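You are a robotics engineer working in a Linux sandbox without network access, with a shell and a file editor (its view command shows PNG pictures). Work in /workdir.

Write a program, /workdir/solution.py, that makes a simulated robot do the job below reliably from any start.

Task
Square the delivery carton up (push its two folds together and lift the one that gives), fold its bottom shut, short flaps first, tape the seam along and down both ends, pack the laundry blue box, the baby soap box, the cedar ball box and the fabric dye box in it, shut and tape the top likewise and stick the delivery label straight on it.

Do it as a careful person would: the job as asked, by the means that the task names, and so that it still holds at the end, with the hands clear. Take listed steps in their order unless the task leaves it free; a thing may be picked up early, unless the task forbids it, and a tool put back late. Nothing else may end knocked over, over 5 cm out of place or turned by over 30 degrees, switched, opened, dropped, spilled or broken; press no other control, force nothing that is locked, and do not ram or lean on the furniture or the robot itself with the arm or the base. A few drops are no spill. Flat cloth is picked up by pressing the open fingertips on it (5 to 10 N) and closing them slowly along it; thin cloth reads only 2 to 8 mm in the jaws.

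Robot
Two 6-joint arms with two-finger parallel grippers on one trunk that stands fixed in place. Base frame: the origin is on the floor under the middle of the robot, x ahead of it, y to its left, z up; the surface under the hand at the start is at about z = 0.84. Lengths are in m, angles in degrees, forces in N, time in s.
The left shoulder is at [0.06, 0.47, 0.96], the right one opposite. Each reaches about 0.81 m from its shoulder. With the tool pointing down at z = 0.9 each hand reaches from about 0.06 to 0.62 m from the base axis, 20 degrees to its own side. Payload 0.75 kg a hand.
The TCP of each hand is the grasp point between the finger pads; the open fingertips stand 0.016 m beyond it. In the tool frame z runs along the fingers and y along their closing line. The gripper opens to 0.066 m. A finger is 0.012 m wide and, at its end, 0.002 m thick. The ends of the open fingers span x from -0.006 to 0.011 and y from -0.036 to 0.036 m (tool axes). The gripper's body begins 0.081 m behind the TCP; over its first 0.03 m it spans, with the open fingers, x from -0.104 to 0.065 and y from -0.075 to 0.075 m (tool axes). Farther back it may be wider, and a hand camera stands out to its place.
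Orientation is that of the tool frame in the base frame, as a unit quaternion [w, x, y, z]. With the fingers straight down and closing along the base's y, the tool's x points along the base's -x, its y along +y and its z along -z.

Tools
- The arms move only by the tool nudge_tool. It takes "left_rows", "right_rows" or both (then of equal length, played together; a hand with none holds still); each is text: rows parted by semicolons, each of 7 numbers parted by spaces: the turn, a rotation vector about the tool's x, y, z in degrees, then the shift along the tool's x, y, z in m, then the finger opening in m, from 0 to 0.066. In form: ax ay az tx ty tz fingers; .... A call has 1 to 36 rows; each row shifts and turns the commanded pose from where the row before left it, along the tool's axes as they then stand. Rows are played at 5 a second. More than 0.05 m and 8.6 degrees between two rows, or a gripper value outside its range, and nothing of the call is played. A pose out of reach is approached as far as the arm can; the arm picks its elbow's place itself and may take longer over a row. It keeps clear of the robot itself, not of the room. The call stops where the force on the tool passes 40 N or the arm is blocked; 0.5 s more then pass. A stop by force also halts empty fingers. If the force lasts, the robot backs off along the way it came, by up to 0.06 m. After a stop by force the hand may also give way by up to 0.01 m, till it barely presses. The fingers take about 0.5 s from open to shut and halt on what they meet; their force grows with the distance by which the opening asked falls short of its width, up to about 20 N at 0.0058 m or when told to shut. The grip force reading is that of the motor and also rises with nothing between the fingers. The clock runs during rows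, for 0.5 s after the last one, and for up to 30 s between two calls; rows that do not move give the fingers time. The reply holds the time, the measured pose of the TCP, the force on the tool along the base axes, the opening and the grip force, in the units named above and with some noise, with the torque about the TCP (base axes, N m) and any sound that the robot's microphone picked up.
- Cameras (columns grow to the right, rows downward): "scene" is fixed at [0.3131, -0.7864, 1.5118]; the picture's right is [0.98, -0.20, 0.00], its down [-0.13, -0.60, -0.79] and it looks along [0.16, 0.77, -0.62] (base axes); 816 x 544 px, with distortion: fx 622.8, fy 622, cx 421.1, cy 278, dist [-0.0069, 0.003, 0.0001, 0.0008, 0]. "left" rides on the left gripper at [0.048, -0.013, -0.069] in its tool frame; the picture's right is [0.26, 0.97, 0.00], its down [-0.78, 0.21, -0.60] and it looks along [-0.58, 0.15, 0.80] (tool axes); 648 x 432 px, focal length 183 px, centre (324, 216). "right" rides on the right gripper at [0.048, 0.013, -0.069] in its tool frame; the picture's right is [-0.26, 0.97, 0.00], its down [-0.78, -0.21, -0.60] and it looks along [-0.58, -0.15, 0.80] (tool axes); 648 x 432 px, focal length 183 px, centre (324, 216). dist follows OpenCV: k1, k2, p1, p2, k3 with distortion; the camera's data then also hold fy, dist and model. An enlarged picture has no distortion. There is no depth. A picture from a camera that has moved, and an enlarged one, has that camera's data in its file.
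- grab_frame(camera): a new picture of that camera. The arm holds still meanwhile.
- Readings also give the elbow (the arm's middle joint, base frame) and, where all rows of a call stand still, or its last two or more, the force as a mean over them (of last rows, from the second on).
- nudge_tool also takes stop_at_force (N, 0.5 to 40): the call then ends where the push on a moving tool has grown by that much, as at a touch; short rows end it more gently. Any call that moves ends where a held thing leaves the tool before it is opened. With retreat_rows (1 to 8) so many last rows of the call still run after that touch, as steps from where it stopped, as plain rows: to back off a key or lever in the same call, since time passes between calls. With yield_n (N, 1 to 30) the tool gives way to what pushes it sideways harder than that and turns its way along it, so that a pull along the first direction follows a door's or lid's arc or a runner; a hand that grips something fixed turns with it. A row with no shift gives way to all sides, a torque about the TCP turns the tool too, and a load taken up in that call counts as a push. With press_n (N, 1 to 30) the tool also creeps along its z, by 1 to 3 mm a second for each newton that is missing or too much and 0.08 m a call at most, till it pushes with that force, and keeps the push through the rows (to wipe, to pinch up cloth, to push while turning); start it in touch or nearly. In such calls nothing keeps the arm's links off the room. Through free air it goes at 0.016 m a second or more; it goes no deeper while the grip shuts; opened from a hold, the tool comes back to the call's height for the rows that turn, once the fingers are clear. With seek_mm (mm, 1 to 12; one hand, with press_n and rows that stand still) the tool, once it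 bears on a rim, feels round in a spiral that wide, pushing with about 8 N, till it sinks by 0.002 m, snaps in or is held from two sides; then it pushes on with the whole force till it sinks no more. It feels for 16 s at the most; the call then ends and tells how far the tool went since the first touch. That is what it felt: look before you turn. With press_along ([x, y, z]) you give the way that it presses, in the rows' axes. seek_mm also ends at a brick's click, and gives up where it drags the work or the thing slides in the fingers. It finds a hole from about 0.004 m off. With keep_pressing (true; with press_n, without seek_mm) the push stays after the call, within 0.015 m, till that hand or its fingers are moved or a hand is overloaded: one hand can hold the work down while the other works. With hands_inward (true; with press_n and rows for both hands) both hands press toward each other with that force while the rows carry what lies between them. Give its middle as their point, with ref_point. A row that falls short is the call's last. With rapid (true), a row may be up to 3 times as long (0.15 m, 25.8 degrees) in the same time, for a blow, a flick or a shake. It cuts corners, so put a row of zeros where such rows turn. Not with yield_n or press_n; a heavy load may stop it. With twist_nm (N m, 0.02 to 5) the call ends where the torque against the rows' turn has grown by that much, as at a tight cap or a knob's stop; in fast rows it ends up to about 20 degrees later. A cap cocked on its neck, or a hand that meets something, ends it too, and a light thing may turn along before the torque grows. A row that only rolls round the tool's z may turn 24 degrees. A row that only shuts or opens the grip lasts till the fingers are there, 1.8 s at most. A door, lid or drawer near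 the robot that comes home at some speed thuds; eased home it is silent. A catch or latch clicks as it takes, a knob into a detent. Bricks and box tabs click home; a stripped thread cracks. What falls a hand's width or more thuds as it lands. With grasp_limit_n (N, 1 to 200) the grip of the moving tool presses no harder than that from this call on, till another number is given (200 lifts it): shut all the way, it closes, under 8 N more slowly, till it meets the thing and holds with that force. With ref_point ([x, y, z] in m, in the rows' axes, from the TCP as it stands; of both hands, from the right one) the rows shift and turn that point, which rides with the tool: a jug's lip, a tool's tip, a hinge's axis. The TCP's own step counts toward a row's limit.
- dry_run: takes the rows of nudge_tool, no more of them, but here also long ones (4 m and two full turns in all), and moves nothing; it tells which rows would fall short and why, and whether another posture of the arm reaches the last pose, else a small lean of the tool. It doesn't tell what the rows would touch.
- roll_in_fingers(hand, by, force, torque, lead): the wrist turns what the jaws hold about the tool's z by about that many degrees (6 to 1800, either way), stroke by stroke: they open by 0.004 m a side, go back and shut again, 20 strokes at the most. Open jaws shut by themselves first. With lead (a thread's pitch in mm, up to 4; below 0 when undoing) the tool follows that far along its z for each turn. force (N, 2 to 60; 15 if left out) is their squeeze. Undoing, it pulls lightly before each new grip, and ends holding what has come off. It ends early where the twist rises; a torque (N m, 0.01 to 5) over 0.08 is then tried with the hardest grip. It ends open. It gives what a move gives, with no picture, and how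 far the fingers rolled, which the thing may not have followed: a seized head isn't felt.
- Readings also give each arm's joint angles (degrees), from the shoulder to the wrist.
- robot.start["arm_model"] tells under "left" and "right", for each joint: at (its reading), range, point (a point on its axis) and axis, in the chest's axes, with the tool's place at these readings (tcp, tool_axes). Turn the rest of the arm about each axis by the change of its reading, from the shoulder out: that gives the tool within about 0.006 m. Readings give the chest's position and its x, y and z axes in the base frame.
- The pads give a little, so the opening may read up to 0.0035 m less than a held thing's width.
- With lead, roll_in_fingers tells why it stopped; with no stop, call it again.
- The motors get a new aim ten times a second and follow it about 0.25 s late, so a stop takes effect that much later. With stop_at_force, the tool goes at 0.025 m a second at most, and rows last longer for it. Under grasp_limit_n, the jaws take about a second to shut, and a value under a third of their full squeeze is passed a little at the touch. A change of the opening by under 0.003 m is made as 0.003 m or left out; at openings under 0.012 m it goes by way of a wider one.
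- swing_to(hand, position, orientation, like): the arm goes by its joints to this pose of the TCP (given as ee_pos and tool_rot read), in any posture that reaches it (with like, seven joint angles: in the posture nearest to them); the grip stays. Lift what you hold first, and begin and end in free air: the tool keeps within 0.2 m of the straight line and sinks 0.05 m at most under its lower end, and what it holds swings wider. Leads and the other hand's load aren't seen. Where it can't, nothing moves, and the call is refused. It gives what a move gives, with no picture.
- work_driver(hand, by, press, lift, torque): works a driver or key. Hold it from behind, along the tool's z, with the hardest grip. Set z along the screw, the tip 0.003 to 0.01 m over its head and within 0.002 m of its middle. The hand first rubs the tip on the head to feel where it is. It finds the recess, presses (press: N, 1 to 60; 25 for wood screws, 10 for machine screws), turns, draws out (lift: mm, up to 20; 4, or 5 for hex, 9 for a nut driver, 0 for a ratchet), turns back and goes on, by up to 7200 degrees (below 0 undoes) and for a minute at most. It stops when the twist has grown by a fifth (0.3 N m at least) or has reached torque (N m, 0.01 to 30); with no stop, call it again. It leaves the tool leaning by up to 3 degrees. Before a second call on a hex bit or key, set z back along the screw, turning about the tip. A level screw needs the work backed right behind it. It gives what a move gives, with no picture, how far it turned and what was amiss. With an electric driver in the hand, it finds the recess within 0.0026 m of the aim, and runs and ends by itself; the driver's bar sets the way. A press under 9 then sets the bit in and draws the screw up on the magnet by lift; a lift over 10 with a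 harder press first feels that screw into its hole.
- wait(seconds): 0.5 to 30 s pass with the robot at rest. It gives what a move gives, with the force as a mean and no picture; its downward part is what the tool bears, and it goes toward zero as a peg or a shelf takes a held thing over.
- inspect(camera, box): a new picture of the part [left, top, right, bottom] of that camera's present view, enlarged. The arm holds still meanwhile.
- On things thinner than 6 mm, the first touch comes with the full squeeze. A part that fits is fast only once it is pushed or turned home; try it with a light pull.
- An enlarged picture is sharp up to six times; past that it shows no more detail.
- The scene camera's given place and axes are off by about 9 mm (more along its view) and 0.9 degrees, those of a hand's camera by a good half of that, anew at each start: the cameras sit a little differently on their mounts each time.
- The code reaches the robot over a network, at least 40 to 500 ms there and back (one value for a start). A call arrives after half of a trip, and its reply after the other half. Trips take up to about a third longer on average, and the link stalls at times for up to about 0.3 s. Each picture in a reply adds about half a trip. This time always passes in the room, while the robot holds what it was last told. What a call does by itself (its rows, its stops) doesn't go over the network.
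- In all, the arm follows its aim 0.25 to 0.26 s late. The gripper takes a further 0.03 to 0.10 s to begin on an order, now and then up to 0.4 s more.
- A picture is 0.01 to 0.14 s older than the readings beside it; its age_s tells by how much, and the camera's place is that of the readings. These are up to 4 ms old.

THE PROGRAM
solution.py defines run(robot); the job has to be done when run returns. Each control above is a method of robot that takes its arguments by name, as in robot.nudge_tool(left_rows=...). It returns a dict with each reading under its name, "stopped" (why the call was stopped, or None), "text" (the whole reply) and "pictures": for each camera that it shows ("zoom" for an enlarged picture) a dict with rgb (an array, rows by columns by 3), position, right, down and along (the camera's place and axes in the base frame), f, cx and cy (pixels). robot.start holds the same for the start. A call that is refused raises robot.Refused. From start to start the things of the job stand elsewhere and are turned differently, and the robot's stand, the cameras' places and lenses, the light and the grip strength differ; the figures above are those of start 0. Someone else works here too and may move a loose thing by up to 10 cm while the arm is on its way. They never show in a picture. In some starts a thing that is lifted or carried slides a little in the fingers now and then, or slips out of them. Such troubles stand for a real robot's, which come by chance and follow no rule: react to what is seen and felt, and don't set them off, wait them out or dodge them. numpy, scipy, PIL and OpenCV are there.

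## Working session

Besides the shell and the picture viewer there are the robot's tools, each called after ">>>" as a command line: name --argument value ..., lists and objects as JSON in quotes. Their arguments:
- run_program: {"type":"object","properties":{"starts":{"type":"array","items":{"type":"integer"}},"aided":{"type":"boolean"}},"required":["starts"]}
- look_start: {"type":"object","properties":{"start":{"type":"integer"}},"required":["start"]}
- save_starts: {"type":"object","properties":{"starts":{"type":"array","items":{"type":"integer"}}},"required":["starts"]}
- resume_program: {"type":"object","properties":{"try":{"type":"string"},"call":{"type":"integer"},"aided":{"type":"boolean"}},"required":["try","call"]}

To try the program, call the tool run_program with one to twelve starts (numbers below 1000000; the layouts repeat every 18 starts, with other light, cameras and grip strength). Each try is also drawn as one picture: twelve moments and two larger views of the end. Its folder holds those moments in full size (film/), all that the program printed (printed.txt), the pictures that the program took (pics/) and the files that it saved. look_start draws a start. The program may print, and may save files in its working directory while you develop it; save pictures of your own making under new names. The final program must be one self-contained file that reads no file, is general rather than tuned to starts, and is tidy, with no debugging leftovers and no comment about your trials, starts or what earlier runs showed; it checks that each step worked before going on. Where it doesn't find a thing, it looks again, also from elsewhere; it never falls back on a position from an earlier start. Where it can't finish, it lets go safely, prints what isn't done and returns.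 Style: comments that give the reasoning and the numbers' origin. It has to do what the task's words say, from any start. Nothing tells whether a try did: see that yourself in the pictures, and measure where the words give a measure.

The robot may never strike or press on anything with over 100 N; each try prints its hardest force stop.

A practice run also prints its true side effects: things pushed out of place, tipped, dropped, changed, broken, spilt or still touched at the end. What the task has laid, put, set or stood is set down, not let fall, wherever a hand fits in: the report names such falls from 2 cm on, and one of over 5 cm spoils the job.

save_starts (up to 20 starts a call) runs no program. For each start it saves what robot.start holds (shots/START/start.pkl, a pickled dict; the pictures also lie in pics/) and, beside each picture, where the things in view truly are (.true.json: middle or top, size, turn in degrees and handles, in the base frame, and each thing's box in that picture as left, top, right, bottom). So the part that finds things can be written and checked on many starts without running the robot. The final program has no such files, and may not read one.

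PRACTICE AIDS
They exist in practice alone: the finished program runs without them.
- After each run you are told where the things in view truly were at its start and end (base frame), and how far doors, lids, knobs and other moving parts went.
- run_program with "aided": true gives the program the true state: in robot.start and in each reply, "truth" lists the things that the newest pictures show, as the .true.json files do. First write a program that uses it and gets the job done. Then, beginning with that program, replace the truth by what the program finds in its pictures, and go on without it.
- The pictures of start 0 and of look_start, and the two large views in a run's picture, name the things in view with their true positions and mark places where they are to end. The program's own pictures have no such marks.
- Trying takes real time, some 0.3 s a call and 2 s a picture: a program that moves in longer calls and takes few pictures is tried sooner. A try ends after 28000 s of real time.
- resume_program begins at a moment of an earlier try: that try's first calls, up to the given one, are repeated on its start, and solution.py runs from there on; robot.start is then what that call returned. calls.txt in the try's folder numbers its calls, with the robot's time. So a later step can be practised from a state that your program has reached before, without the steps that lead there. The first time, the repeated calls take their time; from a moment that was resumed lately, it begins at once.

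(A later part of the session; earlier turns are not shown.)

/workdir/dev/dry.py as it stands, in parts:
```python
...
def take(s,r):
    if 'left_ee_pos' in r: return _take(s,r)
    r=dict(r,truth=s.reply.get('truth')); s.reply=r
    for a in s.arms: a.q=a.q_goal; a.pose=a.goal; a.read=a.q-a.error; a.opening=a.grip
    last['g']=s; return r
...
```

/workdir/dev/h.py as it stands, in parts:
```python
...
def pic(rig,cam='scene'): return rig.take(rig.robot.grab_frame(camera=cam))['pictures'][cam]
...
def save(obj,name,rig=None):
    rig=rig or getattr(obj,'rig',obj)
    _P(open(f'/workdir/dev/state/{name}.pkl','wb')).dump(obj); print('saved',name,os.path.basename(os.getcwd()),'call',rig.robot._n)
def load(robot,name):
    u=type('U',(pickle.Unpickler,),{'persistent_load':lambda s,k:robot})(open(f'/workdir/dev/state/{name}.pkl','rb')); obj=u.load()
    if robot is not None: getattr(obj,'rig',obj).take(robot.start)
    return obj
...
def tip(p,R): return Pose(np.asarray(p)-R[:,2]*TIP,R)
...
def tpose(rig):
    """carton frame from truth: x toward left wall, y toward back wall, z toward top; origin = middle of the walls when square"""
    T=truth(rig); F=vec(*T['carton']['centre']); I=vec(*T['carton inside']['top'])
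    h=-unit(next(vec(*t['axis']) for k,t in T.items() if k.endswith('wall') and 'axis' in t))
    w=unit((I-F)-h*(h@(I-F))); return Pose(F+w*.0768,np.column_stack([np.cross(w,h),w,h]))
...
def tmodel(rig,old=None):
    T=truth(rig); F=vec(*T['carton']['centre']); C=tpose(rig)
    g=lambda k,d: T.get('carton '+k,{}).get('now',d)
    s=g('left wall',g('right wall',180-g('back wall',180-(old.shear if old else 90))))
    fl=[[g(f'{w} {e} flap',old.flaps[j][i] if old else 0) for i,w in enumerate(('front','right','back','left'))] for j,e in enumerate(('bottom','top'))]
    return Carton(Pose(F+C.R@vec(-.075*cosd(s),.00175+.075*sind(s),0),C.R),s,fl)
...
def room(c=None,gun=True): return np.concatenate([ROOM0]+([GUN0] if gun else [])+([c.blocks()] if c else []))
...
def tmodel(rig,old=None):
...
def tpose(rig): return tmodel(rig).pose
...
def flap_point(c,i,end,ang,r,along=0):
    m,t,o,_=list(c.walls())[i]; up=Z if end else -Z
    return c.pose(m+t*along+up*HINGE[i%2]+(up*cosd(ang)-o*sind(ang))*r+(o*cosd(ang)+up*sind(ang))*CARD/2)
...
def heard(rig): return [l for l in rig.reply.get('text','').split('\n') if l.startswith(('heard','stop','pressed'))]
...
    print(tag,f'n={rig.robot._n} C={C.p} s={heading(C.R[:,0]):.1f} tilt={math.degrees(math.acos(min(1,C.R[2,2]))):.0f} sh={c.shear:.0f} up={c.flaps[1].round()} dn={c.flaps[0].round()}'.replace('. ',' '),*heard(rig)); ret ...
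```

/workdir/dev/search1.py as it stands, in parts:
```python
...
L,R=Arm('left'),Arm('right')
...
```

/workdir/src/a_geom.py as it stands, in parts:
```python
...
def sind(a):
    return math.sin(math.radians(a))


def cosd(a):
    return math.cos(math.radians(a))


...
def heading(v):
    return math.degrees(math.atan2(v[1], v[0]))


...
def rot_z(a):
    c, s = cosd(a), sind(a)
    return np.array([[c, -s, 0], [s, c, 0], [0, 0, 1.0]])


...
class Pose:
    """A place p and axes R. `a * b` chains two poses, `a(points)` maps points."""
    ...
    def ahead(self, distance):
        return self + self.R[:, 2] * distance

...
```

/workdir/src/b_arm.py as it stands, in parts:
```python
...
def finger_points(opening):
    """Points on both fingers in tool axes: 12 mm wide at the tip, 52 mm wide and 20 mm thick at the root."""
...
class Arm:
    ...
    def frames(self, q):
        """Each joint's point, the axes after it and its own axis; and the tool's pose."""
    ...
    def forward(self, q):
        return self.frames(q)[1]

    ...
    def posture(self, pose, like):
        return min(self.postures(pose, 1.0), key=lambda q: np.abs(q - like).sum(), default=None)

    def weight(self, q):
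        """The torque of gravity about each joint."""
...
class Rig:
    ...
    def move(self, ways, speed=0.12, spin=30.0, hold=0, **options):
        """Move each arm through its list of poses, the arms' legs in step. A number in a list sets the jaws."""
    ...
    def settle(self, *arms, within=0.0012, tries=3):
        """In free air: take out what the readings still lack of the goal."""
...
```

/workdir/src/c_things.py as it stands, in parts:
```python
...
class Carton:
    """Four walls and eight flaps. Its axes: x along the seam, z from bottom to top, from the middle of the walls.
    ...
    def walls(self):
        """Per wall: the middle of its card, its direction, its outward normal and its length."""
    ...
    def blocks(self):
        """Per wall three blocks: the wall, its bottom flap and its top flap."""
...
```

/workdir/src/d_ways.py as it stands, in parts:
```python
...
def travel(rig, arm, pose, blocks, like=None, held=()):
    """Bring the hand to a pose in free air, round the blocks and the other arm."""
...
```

```bash
cd /workdir
cat >> dev/h.py <<'EOF'
def canon(c,s=120):
    """relabel so that z is up and x points to azimuth ~s"""
    P,sh,F=c.pose,c.shear,c.flaps.copy()
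    if P.R[2,2]<0: P=P*Pose(R=np.diag([1.,-1,-1])); sh=180-sh; F=F[::-1][:,[2,1,0,3]]
    if P.R[:,0]@(rot_z(s)@X)<0: P=P*Pose(R=np.diag([-1.,-1,1])); F=F[:,[2,3,0,1]]
    return Carton(P,sh,F)
def cshow(rig,tag=''):
    c=canon(tmodel(rig)); C=c.pose
    print(tag,f'n={rig.robot._n} C={C.p} s={heading(C.R[:,0]):.1f} tilt={math.degrees(math.acos(min(1,C.R[2,2]))):.0f} sh={c.shear:.0f} up={c.flaps[1].round()} dn={c.flaps[0].round()}'.replace('. ',' '),*heard(rig)); return c
EOF
cat > solution.py <<'EOF'
import sys; sys.path.insert(0,'/workdir/dev')
from h import *
def run(robot):
    g=load(robot,'bent'); L,R=g.arms; real=bool(robot.start)
    c=tmodel(g); hold=R.pose.inv()*c.pose; C0=c.pose
    R.load=(.1,hold.p)
    g.move({R:(C0+vec(-.02,.03,.06))*hold.inv()})
    D=rot_z(-60)@np.diag([1.,-1,-1])
    q1=R.posture(Pose((.38,-.18,1.0),D)*hold.inv(),R.q)
    way=[R.forward(q) for q in np.linspace(R.q_goal,q1,14)]
    way=[p+Z*max(0,.87-Carton(p*hold,90).blocks()[...,2].min()) for p in way]
    g.move({R:way},speed=.15); pic(g)
    if real: hold=R.pose.inv()*tpose(g)
    C2=Pose((.38,-.18,.9665),D)
    g.move({R:[(C2+.02*Z)*hold.inv(),(C2-.001*Z)*hold.inv()]},speed=.06)
    R.load=None
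    g.move({R:.03},hold=2)
    g.move({R:R.goal.ahead(-.10)}); pic(g)
    def see(tag):
        return cshow(g,tag) if real else canon(Carton(C2,90))
    c=see('stood'); save(g,'stood120'); s=heading(c.pose.R[:,0])
    def at(a,ang):
        RR=aim(s-180,np.interp(ang,[0,90],[36,48])) if a is L else aim(s,np.interp(ang,[0,90],[15,48]))
        return tip(flap_point(c,3 if a is L else 1,1,ang,np.interp(ang,[0,30,90],[.06,.06,.045])),RR)
    for a in (R,L): travel(g,a,at(a,-20)+.03*Z,room(c))
    g.move({a:(at(a,-20),.066) for a in g.arms}); print(L.q.round(),R.q.round())
    def go(a0,a1,**k): g.move({a:[at(a,x) for x in np.linspace(a0,a1,2+abs(a1-a0)//6)] for a in g.arms},speed=.08,**k)
    go(-20,100); see('fold'); print(L.q.round(),R.q.round()); g.take(robot.wait(seconds=8)); go(100,20); pic(g); c=see('back')
    g.move({a:a.goal.ahead(-.05)+.05*Z for a in g.arms})
    travel(g,L,Pose((.25,.15,1.12),aim(-60,45)),room(c))
    for i,e in ((1,-1),(3,1)):
        P=tip(c.pose((e*(END-.004),-.01,HINGE[1]-.022)),aim(s-90,83))
        travel(g,R,P+.10*Z,room(c)); g.settle(R)
        g.move({R:[P,.026]},speed=.06,hold=1); g.take(robot.wait(seconds=15)); see('astride'); print(R.q.round(),R.opening)
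        g.move({R:[.066,P+.11*Z]},speed=.08); pic(g); c=see('up')
    save(g,'shorts120')
    def at(a,ang):
        r=np.interp(ang,[0,30,90],[.06,.06,.045]); dz=-Z*np.interp(ang,[30,90],[0,.012 if a is L else .006])
        if a is L: return tip(flap_point(c,0,1,ang,r,-.05),aim(s-188,38))+dz
        return tip(flap_point(c,2,1,ang,r,.025),aim(s-90,np.interp(ang,[0,90],[40,55])))+dz
    g.move({L:0.0})
    for a in (R,L): travel(g,a,at(a,-28)+.03*Z,room(c))
    g.move({a:at(a,-28) for a in g.arms}); print(L.q.round(),R.q.round()); a0=-28
    for a1 in (10,25,45,90):
        go(a0,a1); a0=a1; see(f'long {a1}'); print('    ',[((a.pose.p-a.goal.p)*1000).round() for a in g.arms])
    pic(g); g.take(robot.wait(seconds=10)); go(90,20); pic(g); see('released'); save(g,'longs120')
EOF
python3 dev/dry.py -v
```

```text
[-67.  12.  87.  11.  28. -14.] [  -1.   29.   74.   66.  115. -112.]
[-65.  33.  59.   5.  46.  -7.] [  14.   17.   85.   40.   92. -110.]
[27. 10. 88.  0. 75. -3.] 0.026
[56. 19. 75. -3. 80. 27.] 0.026
[-51.  33.  53. -19.  45.  25.] [ 68. -32. 129. -40.  47.  56.]
     [array([0., 0., 0.]), array([0., 0., 0.])]
     [array([0., 0., 0.]), array([0., 0., 0.])]
     [array([0., 0., 0.]), array([0., 0., 0.])]
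     [array([0., 0., 0.]), array([0., 0., 0.])]
dry ok
```

>>> resume_program --try "030_start0" --call 49 --aided true

```text
start 0: the program ran to its end; ended at 197 s after 42 calls; force stops 0; side effects: none; picture: runs/056_start0/film.png
truly, at the start (base frame, m): laundry blue box middle [0.439, 0.193, 0.869], turned -89.0 degrees; delivery carton inside top [0.4, -0.115, 0.918], turned -90.0 degrees; baby soap box middle [0.442, 0.083, 0.868], turned -89.0 degrees; cedar ball box middle [0.354, 0.191, 0.87], turned -89.0 degrees; fabric dye box middle [0.357, 0.081, 0.867], turned -89.0 degrees; delivery label middle [0.566, 0.141, 0.926], turned -89.0 degrees; delivery carton left bottom flap middle [0.36, -0.08, 0.848], turned to 0.0 degrees (shut 90.0, open 0.0); goods board middle [0.486, 0.139, 0.845], turned -89.0 degrees; delivery carton front bottom flap middle [0.356, -0.115, 0.842], turned to 0.0 degrees (shut 90.0, open 0.0); delivery carton left wall middle [0.445, -0.08, 0.848], turned to 2.0 degrees (shut 90.0, open 0.0); delivery carton back bottom flap middle [0.356, -0.265, 0.851], turned to 0.0 degrees (shut 90.0, open 0.0); label feeder middle [0.592, 0.142, 0.888], turned -89.0 degrees; delivery carton right bottom flap middle [0.36, -0.3, 0.844], turned to -0.0 degrees (shut 90.0, open 0.0); delivery carton back wall middle [0.445, -0.265, 0.851], turned to 178.0 degrees (shut 90.0, open 0.0); delivery carton left top flap middle [0.53, -0.08, 0.848], turned to 0.0 degrees (shut 90.0, open 0.0); delivery carton front top flap middle [0.534, -0.115, 0.842], turned to 0.0 degrees (shut 90.0, open 0.0)
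truly, at the end (base frame, m): delivery carton middle [0.462, -0.129, 0.966], turned 131.0 degrees; laundry blue box middle [0.439, 0.193, 0.869], turned -89.0 degrees; baby soap box middle [0.442, 0.084, 0.868], turned -88.0 degrees; cedar ball box middle [0.354, 0.191, 0.87], turned -89.0 degrees; fabric dye box middle [0.357, 0.081, 0.867], turned -89.0 degrees; delivery label middle [0.566, 0.141, 0.926], turned -89.0 degrees; delivery carton front bottom flap middle [0.439, -0.149, 1.04], turned to 52.8 degrees (shut 90.0, open 0.0); delivery carton back bottom flap middle [0.369, -0.21, 1.04], turned to 52.8 degrees (shut 90.0, open 0.0); delivery carton right bottom flap middle [0.356, -0.123, 1.015], turned to 87.5 degrees (shut 90.0, open 0.0); delivery carton back wall middle [0.346, -0.23, 0.966], turned to 89.7 degrees (shut 90.0, open 0.0); delivery carton right wall middle [0.331, -0.095, 0.966], turned to 90.3 degrees (shut 90.0, open 0.0); delivery carton left bottom flap middle [0.451, -0.236, 1.015], turned to 87.5 degrees (shut 90.0, open 0.0); delivery carton back top flap middle [0.347, -0.229, 0.878], turned to 2.0 degrees (shut 90.0, open 0.0); delivery carton left wall middle [0.476, -0.265, 0.966], turned to 90.3 degrees (shut 90.0, open 0.0); delivery carton left top flap middle [0.476, -0.264, 0.882], turned to 1.1 degrees (shut 90.0, open 0.0); goods board middle [0.486, 0.139, 0.845], turned -89.0 degrees
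truly, parts that move: delivery carton left bottom flap turns from 90 (shut) to 0 (open) degrees: 0 at the start, 0 to 138 on the way, 87.5 at the end; delivery carton front bottom flap turns from 90 (shut) to 0 (open) degrees: 0 at the start, -0.1 to 90.3 on the way, 52.8 at the end; delivery carton left wall turns from 90 (shut) to 0 (open) degrees: 2 at the start, 2 to 135 on the way, 90.3 at the end; delivery carton back bottom flap turns from 90 (shut) to 0 (open) degrees: 0 at the start, 0 to 90.3 on the way, 52.8 at the end; delivery carton right bottom flap turns from 90 (shut) to 0 (open) degrees: -0 at the start, -0 to 133.4 on the way, 87.5 at the end; delivery carton back wall turns from 90 (shut) to 0 (open) degrees: 178 at the start, 45 to 178 on the way, 89.7 at the end; delivery carton left top flap turns from 90 (shut) to 0 (open) degrees: 0 at the start, 0 to 1.3 on the way, 1.1 at the end; delivery carton front top flap turns from 90 (shut) to 0 (open) degrees: 0 at the start, -1.1 to 7.8 on the way, 1.7 at the end
stood n=8 C=[ 0.382 -0.181  0.966] s=119.7 tilt=0 sh=91 up=[ 0 -0  1 -0.] dn=[ 0  1 -1 -0.]
saved stood120 056_start0 call 8
[-66.  12.  86.  10.  28. -12.] [  -1.   29.   73.   66.  115. -113.]
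fold n=14 C=[ 0.38  -0.183  0.966] s=121.2 tilt=0 sh=92 up=[  0 109   1  97.] dn=[ 0  1 -1 -0.]
[-65.  33.  58.   5.  46.  -7.] [  14.   17.   84.   40.   91. -109.]
back n=17 C=[ 0.381 -0.183  0.966] s=121.1 tilt=0 sh=92 up=[ 0 66  1 60.] dn=[ 0  1 -1 -0.]
astride n=22 C=[ 0.383 -0.189  0.971] s=121.4 tilt=3 sh=92 up=[  0 138   1  59.] dn=[ 0  1 -1 -0.]
[27. 10. 88.  0. 75. -3.] 0.0263
up n=24 C=[ 0.383 -0.189  0.966] s=121.2 tilt=0 sh=92 up=[ 0 83  1 59.] dn=[ 0  1 -1 -0.]
astride n=27 C=[ 0.38  -0.182  0.972] s=120.9 tilt=3 sh=92 up=[  0  83   1 133.] dn=[ 1  1 -0 -0.]
[56. 17. 77. -4. 79. 26.] 0.026
up n=29 C=[ 0.381 -0.183  0.966] s=121.4 tilt=0 sh=92 up=[ 0 83  1 85.] dn=[ 1  1 -0 -0.]
saved shorts120 056_start0 call 29
[-51.  34.  51. -19.  46.  24.] [ 67. -32. 129. -40.  47.  56.]
long 10 n=36 C=[ 0.402 -0.181  0.966] s=131.6 tilt=0 sh=92 up=[11 83  9 82.] dn=[ 1  1  0 -0.]
     [array([8., 5., 5.]), array([-0., -0., -1.])]
long 25 n=37 C=[ 0.404 -0.18   0.966] s=131.0 tilt=0 sh=90 up=[18 83 20 82.] dn=[ 2  1  0 -0.]
     [array([16.,  9.,  8.]), array([-2., -0.,  0.])]
long 45 n=38 C=[ 0.41  -0.174  0.966] s=130.7 tilt=0 sh=90 up=[23 83 24 83.] dn=[ 8  1 -4 -0.]
     [array([31., 20., 23.]), array([-7.,  1., 10.])]
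long 90 n=39 C=[ 0.4   -0.182  0.966] s=130.6 tilt=0 sh=90 up=[90 90 90 90.] dn=[-1  1  6 -0.]
     [array([ 0., -1., 21.]), array([-0.,  6., 11.])]
released n=43 C=[ 0.404 -0.18   0.966] s=130.5 tilt=0 sh=90 up=[53 88 53 88.] dn=[ 2  1  2 -0.]
saved longs120 056_start0 call 43
```

```bash
cd /workdir
sed -n '55,58p;76,79p;90,93p' runs/056_start0/calls.txt
cat > solution.py <<'EOF'
import sys; sys.path.insert(0,'/workdir/dev')
from h import *
def touch(c,i,ang,r,along,RR,opening):
    """pose whose fingers just touch flap i at that angle"""
    m,t,o,length=list(c.walls())[i]
    F=c.pose*Pose(m+Z*HINGE[i%2],np.column_stack([t,Z*cosd(ang)-o*sind(ang),o*cosd(ang)+Z*sind(ang)]))
    P=tip(F((along,r,CARD/2)),RR); pts=finger_points(opening).reshape(7,-1,3)
    pts=np.concatenate([np.linspace(a,b,6).reshape(-1,3) for a,b in zip(pts,pts[1:])])
    q=F.inv()(P(pts)); q=q[(abs(q[:,0])<length/2-CARD)&(q[:,1]<FLAP)&(q[:,1]>0)]; k=q[:,2].argmin()
    return P+F.R[:,2]*(CARD/2-q[k,2]),q[k]
def run(robot):
    g=load(robot,'shorts120'); L,R=g.arms; real=bool(robot.start)
    def see(tag):
        c=cshow(g,tag); print('    ',[((a.pose.p-a.goal.p)*1000).round() for a in g.arms],R.opening); return c
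    c=see(''); s=heading(c.pose.R[:,0])
    def at(a,ang):
        r=np.interp(ang,[0,30,90],[.066,.064,.05]); dz=-Z*np.interp(ang,[30,90],[0,.016 if a is L else .008])
        if a is L: return touch(c,0,ang,r,-.04,aim(s-197,40),0)[0]+dz
        return touch(c,2,ang,r,.02,aim(s-90,np.interp(ang,[0,90],[40,55])),.066)[0]+dz
    print([touch(c,0,a,.066,-.04,aim(s-197,40),0)[1] for a in (0,20,40)])
    def go(a0,a1,arms,**k): g.move({a:[at(a,x) for x in np.linspace(a0,a1,2+abs(a1-a0)//6)] for a in arms},speed=.06,**k)
    W=lambda z: tip(c.pose((0,.008,z)),aim(s-90,90))
    g.move({L:0.0,R:.045})
    travel(g,R,W(.15),room(c)); g.move({R:W(.07)}); g.settle(R)
    g.move({R:W(.045)},speed=.05); g.move({R:.062},hold=1); see('open')
    g.move({R:W(.029)},speed=.03,hold=1); see('wedge'); print(R.force)
    travel(g,L,at(L,-22)+.02*Z,room(c)); g.move({L:at(L,-22)}); g.settle(L)
    go(-22,10,[L]); see('10'); go(10,30,[L]); see('30'); go(30,50,[L]); see('50'); pic(g)
    g.move({R:[.04,W(.06)+c.pose.R[:,1]*.003,W(.15)+c.pose.R[:,1]*.01]},speed=.06); c1=see('out')
    travel(g,R,at(R,-22)+.03*Z,room(c1)); g.move({R:(at(R,-22),.066)})
    go(-22,20,[R]); see('r20'); go(20,50,[R]); see('r50'); go(50,90,g.arms); see('90')
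    pic(g); g.take(robot.wait(seconds=10)); go(90,30,g.arms); pic(g); see('released'); save(g,'longs120b')
EOF
python3 dev/dry.py -v | grep -v "C=\|array(\[0"
```

```text
55 89.7 s nudge_tool
56 89.8 s grab_frame
57 91.8 s swing_to
58 93.3 s swing_to
76 165.5 s nudge_tool
77 165.6 s grab_frame
78 167.2 s nudge_tool
79 169.2 s swing_to
90 196.8 s nudge_tool
91 196.9 s grab_frame
[array([-0.086,  0.076, -0.004]), array([-0.056,  0.065, -0.001]), array([-0.046,  0.062, -0.003])]
[-10.5 -15.7 -12.1]
dry ok
```

>>> resume_program --try "056_start0" --call 77 --aided true

```text
start 0: the program ran to its end; ended at 216 s after 28 calls; force stops 0; side effects: none; picture: runs/057_start0/film.png
truly, at the start (base frame, m): laundry blue box middle [0.439, 0.193, 0.869], turned -89.0 degrees; delivery carton inside top [0.4, -0.115, 0.918], turned -90.0 degrees; baby soap box middle [0.442, 0.083, 0.868], turned -89.0 degrees; cedar ball box middle [0.354, 0.191, 0.87], turned -89.0 degrees; fabric dye box middle [0.357, 0.081, 0.867], turned -89.0 degrees; delivery label middle [0.566, 0.141, 0.926], turned -89.0 degrees; delivery carton left bottom flap middle [0.36, -0.08, 0.848], turned to 0.0 degrees (shut 90.0, open 0.0); goods board middle [0.486, 0.139, 0.845], turned -89.0 degrees; delivery carton front bottom flap middle [0.356, -0.115, 0.842], turned to 0.0 degrees (shut 90.0, open 0.0); delivery carton left wall middle [0.445, -0.08, 0.848], turned to 2.0 degrees (shut 90.0, open 0.0); delivery carton back bottom flap middle [0.356, -0.265, 0.851], turned to 0.0 degrees (shut 90.0, open 0.0); label feeder middle [0.592, 0.142, 0.888], turned -89.0 degrees; delivery carton right bottom flap middle [0.36, -0.3, 0.844], turned to -0.0 degrees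 (shut 90.0, open 0.0); delivery carton back wall middle [0.445, -0.265, 0.851], turned to 178.0 degrees (shut 90.0, open 0.0); delivery carton left top flap middle [0.53, -0.08, 0.848], turned to 0.0 degrees (shut 90.0, open 0.0); delivery carton front top flap middle [0.534, -0.115, 0.842], turned to 0.0 degrees (shut 90.0, open 0.0)
truly, at the end (base frame, m): delivery carton middle [0.409, -0.157, 0.966], turned 137.0 degrees; laundry blue box middle [0.439, 0.193, 0.869], turned -89.0 degrees; delivery carton inside top [0.357, -0.213, 1.011], turned 137.0 degrees; baby soap box middle [0.442, 0.084, 0.868], turned -88.0 degrees; cedar ball box middle [0.354, 0.191, 0.87], turned -89.0 degrees; fabric dye box middle [0.357, 0.081, 0.867], turned -89.0 degrees; delivery label middle [0.566, 0.141, 0.926], turned -89.0 degrees; delivery carton front bottom flap middle [0.407, -0.16, 1.055], turned to 5.9 degrees (shut 90.0, open 0.0); delivery carton back bottom flap middle [0.325, -0.248, 1.041], turned to 51.0 degrees (shut 90.0, open 0.0); delivery carton right bottom flap middle [0.303, -0.163, 1.015], turned to 86.9 degrees (shut 90.0, open 0.0); delivery carton right wall middle [0.275, -0.138, 0.966], turned to 90.1 degrees (shut 90.0, open 0.0); delivery carton left bottom flap middle [0.411, -0.264, 1.015], turned to 87.2 degrees (shut 90.0, open 0.0); delivery carton back wall middle [0.305, -0.27, 0.966], turned to 89.9 degrees (shut 90.0, open 0.0); delivery carton left wall middle [0.439, -0.29, 0.966], turned to 90.1 degrees (shut 90.0, open 0.0); delivery carton back top flap middle [0.306, -0.269, 0.878], turned to 1.7 degrees (shut 90.0, open 0.0); delivery carton left top flap middle [0.439, -0.289, 0.882], turned to 1.1 degrees (shut 90.0, open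 0.0)
truly, parts that move: delivery carton left bottom flap turns from 90 (shut) to 0 (open) degrees: 0 at the start, 0 to 138 on the way, 87.2 at the end; delivery carton front bottom flap turns from 90 (shut) to 0 (open) degrees: 0 at the start, 0 to 19.4 on the way, 5.9 at the end; delivery carton left wall turns from 90 (shut) to 0 (open) degrees: 2 at the start, 2 to 91.5 on the way, 90.1 at the end; delivery carton back bottom flap turns from 90 (shut) to 0 (open) degrees: 0 at the start, 0 to 88.2 on the way, 51 at the end; delivery carton right bottom flap turns from 90 (shut) to 0 (open) degrees: -0 at the start, -0 to 133.4 on the way, 86.9 at the end; delivery carton back wall turns from 90 (shut) to 0 (open) degrees: 178 at the start, 88.5 to 178 on the way, 89.9 at the end; delivery carton left top flap turns from 90 (shut) to 0 (open) degrees: 0 at the start, 0 to 1.2 on the way, 1.1 at the end; delivery carton front top flap turns from 90 (shut) to 0 (open) degrees: 0 at the start, -1.3 to 6 on the way, -0.8 at the end
 n=1 C=[ 0.381 -0.183  0.966] s=121.4 tilt=0 sh=92 up=[ 0 83  1 85.] dn=[ 1  1 -0 -0.]
     [array([-0.,  1.,  1.]), array([ 1.,  1., -0.])] 0.066
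[array([-0.086,  0.076, -0.004]), array([-0.056,  0.065, -0.001]), array([-0.046,  0.062, -0.003])]
open n=7 C=[ 0.382 -0.185  0.966] s=122.6 tilt=0 sh=92 up=[ 0 83  1 84.] dn=[ 1  1  0 -0.]
     [array([-0.,  2.,  0.]), array([ 1., -2.,  0.])] 0.0589
wedge n=8 C=[ 0.382 -0.185  0.966] s=123.0 tilt=0 sh=92 up=[ 0 95  1 96.] dn=[ 1  1  0 -0.]
     [array([-0.,  2.,  0.]), array([ 1., -3.,  0.])] 0.0582
[1.7 1.9 6.7]
10 n=15 C=[ 0.382 -0.185  0.966] s=123.3 tilt=0 sh=92 up=[ 4 97  1 98.] dn=[ 1  1  0 -0.]
     [array([2., 4., 1.]), array([ 0., -3., -2.])] 0.0588
30 n=16 C=[ 0.382 -0.185  0.967] s=123.4 tilt=0 sh=92 up=[14 97  1 99.] dn=[ 1  1  0 -0.]
     [array([10.,  7.,  7.]), array([ 0., -3., -2.])] 0.0589
50 n=17 C=[ 0.381 -0.185  0.966] s=123.8 tilt=0 sh=92 up=[19 97  1 99.] dn=[ 1  1  1 -0.]
     [array([17., 12., 19.]), array([-0., -2., -3.])] 0.059
out n=19 C=[ 0.357 -0.202  0.966] s=131.8 tilt=0 sh=92 up=[ 6 87  1 86.] dn=[ 0  1  1 -0.]
     [array([-1.,  3., 17.]), array([-0., -2., -1.])] 0.04
r20 n=23 C=[ 0.369 -0.196  0.966] s=132.9 tilt=0 sh=90 up=[12 84 28 84.] dn=[ 6  1  1 -0.]
     [array([ 4.,  7., 16.]), array([-1.,  0.,  8.])] 0.066
r50 n=24 C=[ 0.368 -0.2    0.966] s=133.0 tilt=0 sh=89 up=[10 88 61 87.] dn=[ 3  1  1 -0.]
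     [array([ 3.,  6., 16.]), array([-0.,  3.,  5.])] 0.0657
90 n=25 C=[ 0.359 -0.212  0.966] s=136.7 tilt=0 sh=90 up=[ 6 90 88 90.] dn=[-1  1  1 -0.]
     [array([ 3.,  5., 17.]), array([1., 0., 5.])] 0.0659
released n=29 C=[ 0.357 -0.214  0.966] s=137.1 tilt=0 sh=90 up=[ 6 87 51 87.] dn=[-1  1  2 -0.]
     [array([0., 0., 1.]), array([ 1.,  1., -2.])] 0.066
saved longs120b 057_start0 call 29
```

```bash
cd /workdir; python3 - <<'EOF'
s=open('solution.py').read()
a=s.index("    go(-22,10,[L])")
s=s[:a]+'''    LOG=[]
    def log():
        for a in g.arms:
            qc=a.posture(a.sent,a.read)
            if qc is None or not real: continue
            J=a.frames(a.read); p=J[1].p; F=vec(*g.reply[a.name+'_contact_force']); M=vec(*g.reply[a.name+'_torque'])
            tau=vec(*[ax@(np.cross(p-o,F)+M) for o,_,ax in J[0]]); LOG.append((a.name,qc-a.read,tau,a.weight(a.q),F))
    off=vec(0,0,0)
    for ang in (0,5,10,15,20,25,30,35,40,45,50,50,50):
        P=touch(c,0,ang,np.interp(ang,[0,30],[.062,.058]),-.04,aim(s-197,42),0)[0]
        g.move({L:P+off},speed=.05,hold=1); log(); e=P.p-L.pose.p; off=off+e*.8
        print(ang,canon(tmodel(g)).flaps[1,0],'off',(c.pose.R.T@off*1000).round(),'e',(c.pose.R.T@e*1000).round(),'F',(c.pose.R.T@L.force).round(1),'dq',LOG and LOG[-2][1].round(1),LOG and LOG[-2][2].round(2))
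    see('50'); pic(g)
    import pickle; pickle.dump(LOG,open('log.pkl','wb'))
'''
open('solution.py','w').write(s)
EOF
python3 dev/dry.py; cat dev/sysid.py | head -30
```

```text
dry ok
import sys,glob; sys.path.insert(0,'/workdir/dev')
from vis import *
for f in sorted(glob.glob('/workdir/runs/009*/log.pkl')):
    D=pickle.load(open(f,'rb')); L=D['log']
    for h in HANDS:
        rows=[]; prev=None
        for e in L:
            if e['h']!=h: continue
            s=ik(h,*e['cmd'])
            if not s: prev=None; continue
            qc=min(s,key=lambda q:np.abs(q-e['q']).sum())
            if e['kind']=='nudge' and prev is not None: rows.append((qc-e['q'],np.sign(qc-prev),np.abs(qc-prev),gravity(h,e['q'])))
            prev=qc
        E,S,M,T=[np.array([r[i] for r in rows]) for i in range(4)]
        o=f.split('/')[-2][4:]+' '+h[0]
        for j in range(6):
            ok=M[:,j]>2.5; Am=np.column_stack([T[ok,j],S[ok,j],S[ok,j]*np.abs(T[ok,j])])
            x=least_squares(lambda x:np.r_[Am@x-E[ok,j],x*.1],np.zeros(3),loss='cauchy',f_scale=.1).x
            o+=' |%.2f %.2f %.2f m%.2f'%(*x,np.median(np.abs(Am@x-E[ok,j])))
        print(o)
print(T.mean(0),T.std(0))
```

>>> resume_program --try "056_start0" --call 77 --aided true

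```text
start 0: the program ran to its end; ended at 195 s after 27 calls; force stops 0; side effects: pc carton front bottom is still touched; pc carton left bottom is still touched; pc carton right bottom is still touched; picture: runs/058_start0/film.png
truly, at the start (base frame, m): laundry blue box middle [0.439, 0.193, 0.869], turned -89.0 degrees; delivery carton inside top [0.4, -0.115, 0.918], turned -90.0 degrees; baby soap box middle [0.442, 0.083, 0.868], turned -89.0 degrees; cedar ball box middle [0.354, 0.191, 0.87], turned -89.0 degrees; fabric dye box middle [0.357, 0.081, 0.867], turned -89.0 degrees; delivery label middle [0.566, 0.141, 0.926], turned -89.0 degrees; delivery carton left bottom flap middle [0.36, -0.08, 0.848], turned to 0.0 degrees (shut 90.0, open 0.0); goods board middle [0.486, 0.139, 0.845], turned -89.0 degrees; delivery carton front bottom flap middle [0.356, -0.115, 0.842], turned to 0.0 degrees (shut 90.0, open 0.0); delivery carton left wall middle [0.445, -0.08, 0.848], turned to 2.0 degrees (shut 90.0, open 0.0); delivery carton back bottom flap middle [0.356, -0.265, 0.851], turned to 0.0 degrees (shut 90.0, open 0.0); label feeder middle [0.592, 0.142, 0.888], turned -89.0 degrees; delivery carton right bottom flap middle [0.36, -0.3, 0.844], turned to -0.0 degrees (shut 90.0, open 0.0); delivery carton back wall middle [0.445, -0.265, 0.851], turned to 178.0 degrees (shut 90.0, open 0.0); delivery carton left top flap middle [0.53, -0.08, 0.848], turned to 0.0 degrees (shut 90.0, open 0.0); delivery carton front top flap middle [0.534, -0.115, 0.842], turned to 0.0 degrees (shut 90.0, open 0.0)
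truly, at the end (base frame, m): delivery carton middle [0.444, -0.142, 0.966], turned 124.0 degrees; laundry blue box middle [0.439, 0.193, 0.869], turned -89.0 degrees; delivery carton inside top [0.381, -0.186, 1.011], turned 124.0 degrees; baby soap box middle [0.442, 0.084, 0.868], turned -88.0 degrees; cedar ball box middle [0.354, 0.191, 0.87], turned -89.0 degrees; fabric dye box middle [0.357, 0.081, 0.867], turned -89.0 degrees; delivery label middle [0.566, 0.141, 0.926], turned -89.0 degrees; delivery carton front bottom flap middle [0.42, -0.159, 1.042], turned to 50.1 degrees (shut 90.0, open 0.0); delivery carton right bottom flap middle [0.337, -0.123, 1.007], turned to 99.9 degrees (shut 90.0, open 0.0); delivery carton left bottom flap middle [0.422, -0.245, 1.008], turned to 98.5 degrees (shut 90.0, open 0.0); delivery carton back wall middle [0.315, -0.226, 0.966], turned to 91.4 degrees (shut 90.0, open 0.0); delivery carton back bottom flap middle [0.316, -0.226, 1.055], turned to 1.0 degrees (shut 90.0, open 0.0); delivery carton right wall middle [0.317, -0.092, 0.966], turned to 88.5 degrees (shut 90.0, open 0.0); delivery carton left wall middle [0.443, -0.277, 0.966], turned to 88.5 degrees (shut 90.0, open 0.0); delivery carton back top flap middle [0.317, -0.225, 0.878], turned to 2.0 degrees (shut 90.0, open 0.0); delivery carton front top flap middle [0.444, -0.142, 0.878], turned to 0.3 degrees (shut 90.0, open 0.0)
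truly, parts that move: delivery carton left bottom flap turns from 90 (shut) to 0 (open) degrees: 0 at the start, 0 to 98.5 on the way, 98.5 at the end; delivery carton front bottom flap turns from 90 (shut) to 0 (open) degrees: 0 at the start, 0 to 50.1 on the way, 50.1 at the end; delivery carton left wall turns from 90 (shut) to 0 (open) degrees: 2 at the start, 2 to 88.6 on the way, 88.5 at the end; delivery carton back bottom flap turns from 90 (shut) to 0 (open) degrees: 0 at the start, 0 to 1.1 on the way, 1 at the end; delivery carton right bottom flap turns from 90 (shut) to 0 (open) degrees: -0 at the start, -0 to 99.9 on the way, 99.9 at the end; delivery carton back wall turns from 90 (shut) to 0 (open) degrees: 178 at the start, 91.4 to 178 on the way, 91.4 at the end; delivery carton left top flap turns from 90 (shut) to 0 (open) degrees: 0 at the start, 0 to 0 on the way, 0 at the end; delivery carton front top flap turns from 90 (shut) to 0 (open) degrees: 0 at the start, 0 to 0.9 on the way, 0.3 at the end
 -0.183  0.966] s=121.4 tilt=0 sh=92 up=[ 0 83  1 85.] dn=[ 1  1 -0 -0.]
     [array([-0.,  1.,  1.]), array([ 1.,  1., -0.])] 0.066
[array([-0.086,  0.076, -0.004]), array([-0.056,  0.065, -0.001]), array([-0.046,  0.062, -0.003])]
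open n=7 C=[ 0.382 -0.184  0.966] s=122.4 tilt=0 sh=92 up=[ 0 83  1 84.] dn=[ 1  1  0 -0.]
     [array([-0.,  2.,  0.]), array([ 1., -2.,  1.])] 0.0588
wedge n=8 C=[ 0.382 -0.185  0.967] s=123.2 tilt=0 sh=92 up=[ 0 96  1 98.] dn=[ 1  1  0 -0.]
     [array([-0.,  2.,  0.]), array([ 1., -2., -1.])] 0.0586
[-1.8 -2.6  2.8]
0 0.4 off [-0. -0.  1.] e [-0. -1.  2.] F [22.9  1.1 -8.5] dq [-0.1 -0.2 -1.3  0.1  0.3 -0.4] [-0.35  2.75  4.54  0.18  4.17  0.  ]
5 0.4 off [-0.  0. -1.] e [-0.  1. -3.] F [13.6  1.3 -4.1] dq [-0.2 -1.5  0.3  0.  -0.8 -0.3] [-0.82  1.3   2.57 -0.14  2.75 -0.03]
10 3.7 off [ 1.  4. -2.] e [ 1.  4. -1.] F [-6.8 -2.9 -2.5] dq [-0.5 -4.2  2.9 -0.3 -2.   0.1] [ 1.85  2.24  0.41  0.47 -1.    0.01]
15 7.9 off [-0.  7. -5.] e [-1.  4. -3.] F [-27.7  -5.8   8.9] dq [-0.8 -3.4  1.8 -0.2 -1.5 -0.2] [ 3.66 -2.32 -5.14  0.45 -4.96 -0.03]
20 11.7 off [ 0. 11. -8.] e [ 0.  4. -4.] F [-25.3  -6.2   9.5] dq [-1.1 -3.7  3.  -0.4 -2.1  0. ] [ 3.95 -2.97 -5.24  0.54 -4.63  0.05]
25 15.6 off [ -0.  14. -12.] e [-1.  4. -5.] F [-24.6  -6.3  11.4] dq [-1.3 -3.   2.  -0.6 -1.3  0.1] [ 4.22 -4.41 -6.28  0.47 -4.79 -0.02]
30 17.7 off [ -0.  19. -16.] e [-0.  6. -5.] F [-22.4  -6.9  10.6] dq [-1.6 -2.4  1.5 -0.7 -0.8 -0.1] [ 4.83 -4.22 -5.97  0.87 -4.42  0.04]
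35 25.0 off [ -1.  21. -20.] e [-1.  4. -5.] F [-23.1  -8.2  11.8] dq [-1.9 -1.6  0.4 -0.4 -0.  -0.5] [ 5.89 -5.16 -6.93  0.92 -4.86 -0.02]
40 37.0 off [ -1.  20. -21.] e [-0. -1. -2.] F [-19.7  -6.7  10.3] dq [-1.6 -1.4  0.4 -0.7 -0.2 -0.2] [ 5.07 -4.64 -6.1   0.77 -4.14 -0.05]
45 42.8 off [ -2.  19. -22.] e [-0. -2. -2.] F [-15.9  -6.9   9.5] dq [-1.5 -1.4  0.7 -0.8 -0.5  0. ] [ 5.11 -4.49 -5.4   0.79 -3.43 -0.04]
50 49.9 off [ -1.  17. -23.] e [ 0. -2. -0.] F [-16.8  -5.2  10.2] dq [-1.4 -1.5  0.8 -0.8 -0.4  0.2] [ 4.07 -4.92 -5.83  0.53 -3.57 -0.03]
50 50.0 off [ -1.  15. -23.] e [ 0. -2. -0.] F [-19.4  -3.8  11. ] dq [-1.  -1.3  0.  -0.5  0.5 -0.2] [ 3.3  -5.22 -6.51  0.43 -4.05  0.02]
50 50.1 off [ -1.  13. -23.] e [ 0. -2. -0.] F [-18.3  -2.3   9.6] dq [-0.7 -1.2  0.1 -0.6  0.5 -0. ] [ 2.28 -4.66 -6.06  0.27 -3.94  0.05]
50 n=27 C=[ 0.38  -0.184  0.966] s=124.4 tilt=0 sh=92 up=[ 50  98   1 100.] dn=[ 0  1  2 -0.]
     [array([10.,  8., 23.]), array([-1., -2., -4.])] 0.0593
```

```bash
cd /workdir; ls runs/058_start0 runs/058_start0/film runs/058_start0/pics | head -40; python3 -c "
import cv2,glob
f=sorted(glob.glob('runs/058_start0/pics/*scene.png'))[-1]; im=cv2.imread(f)
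im=((im/255.)**.6*255).astype('uint8'); cv2.imwrite('/tmp/m.png',cv2.resize(im[60:480,150:620],None,fx=2,fy=2,interpolation=cv2.INTER_CUBIC))"
```

```text
runs/058_start0:
calls.txt
film
film.png
log.pkl
pics
printed.txt
solution.py

runs/058_start0/film:
00_166s.png
01_166s.png
02_166s.png
03_175s.png
04_175s.png
05_185s.png
06_185s.png
07_195s.png
08_195s.png
09_195s.png
10_195s.png
11_195s.png

runs/058_start0/pics:
102_scene.json
102_scene.png
132_scene.json
132_scene.png
```

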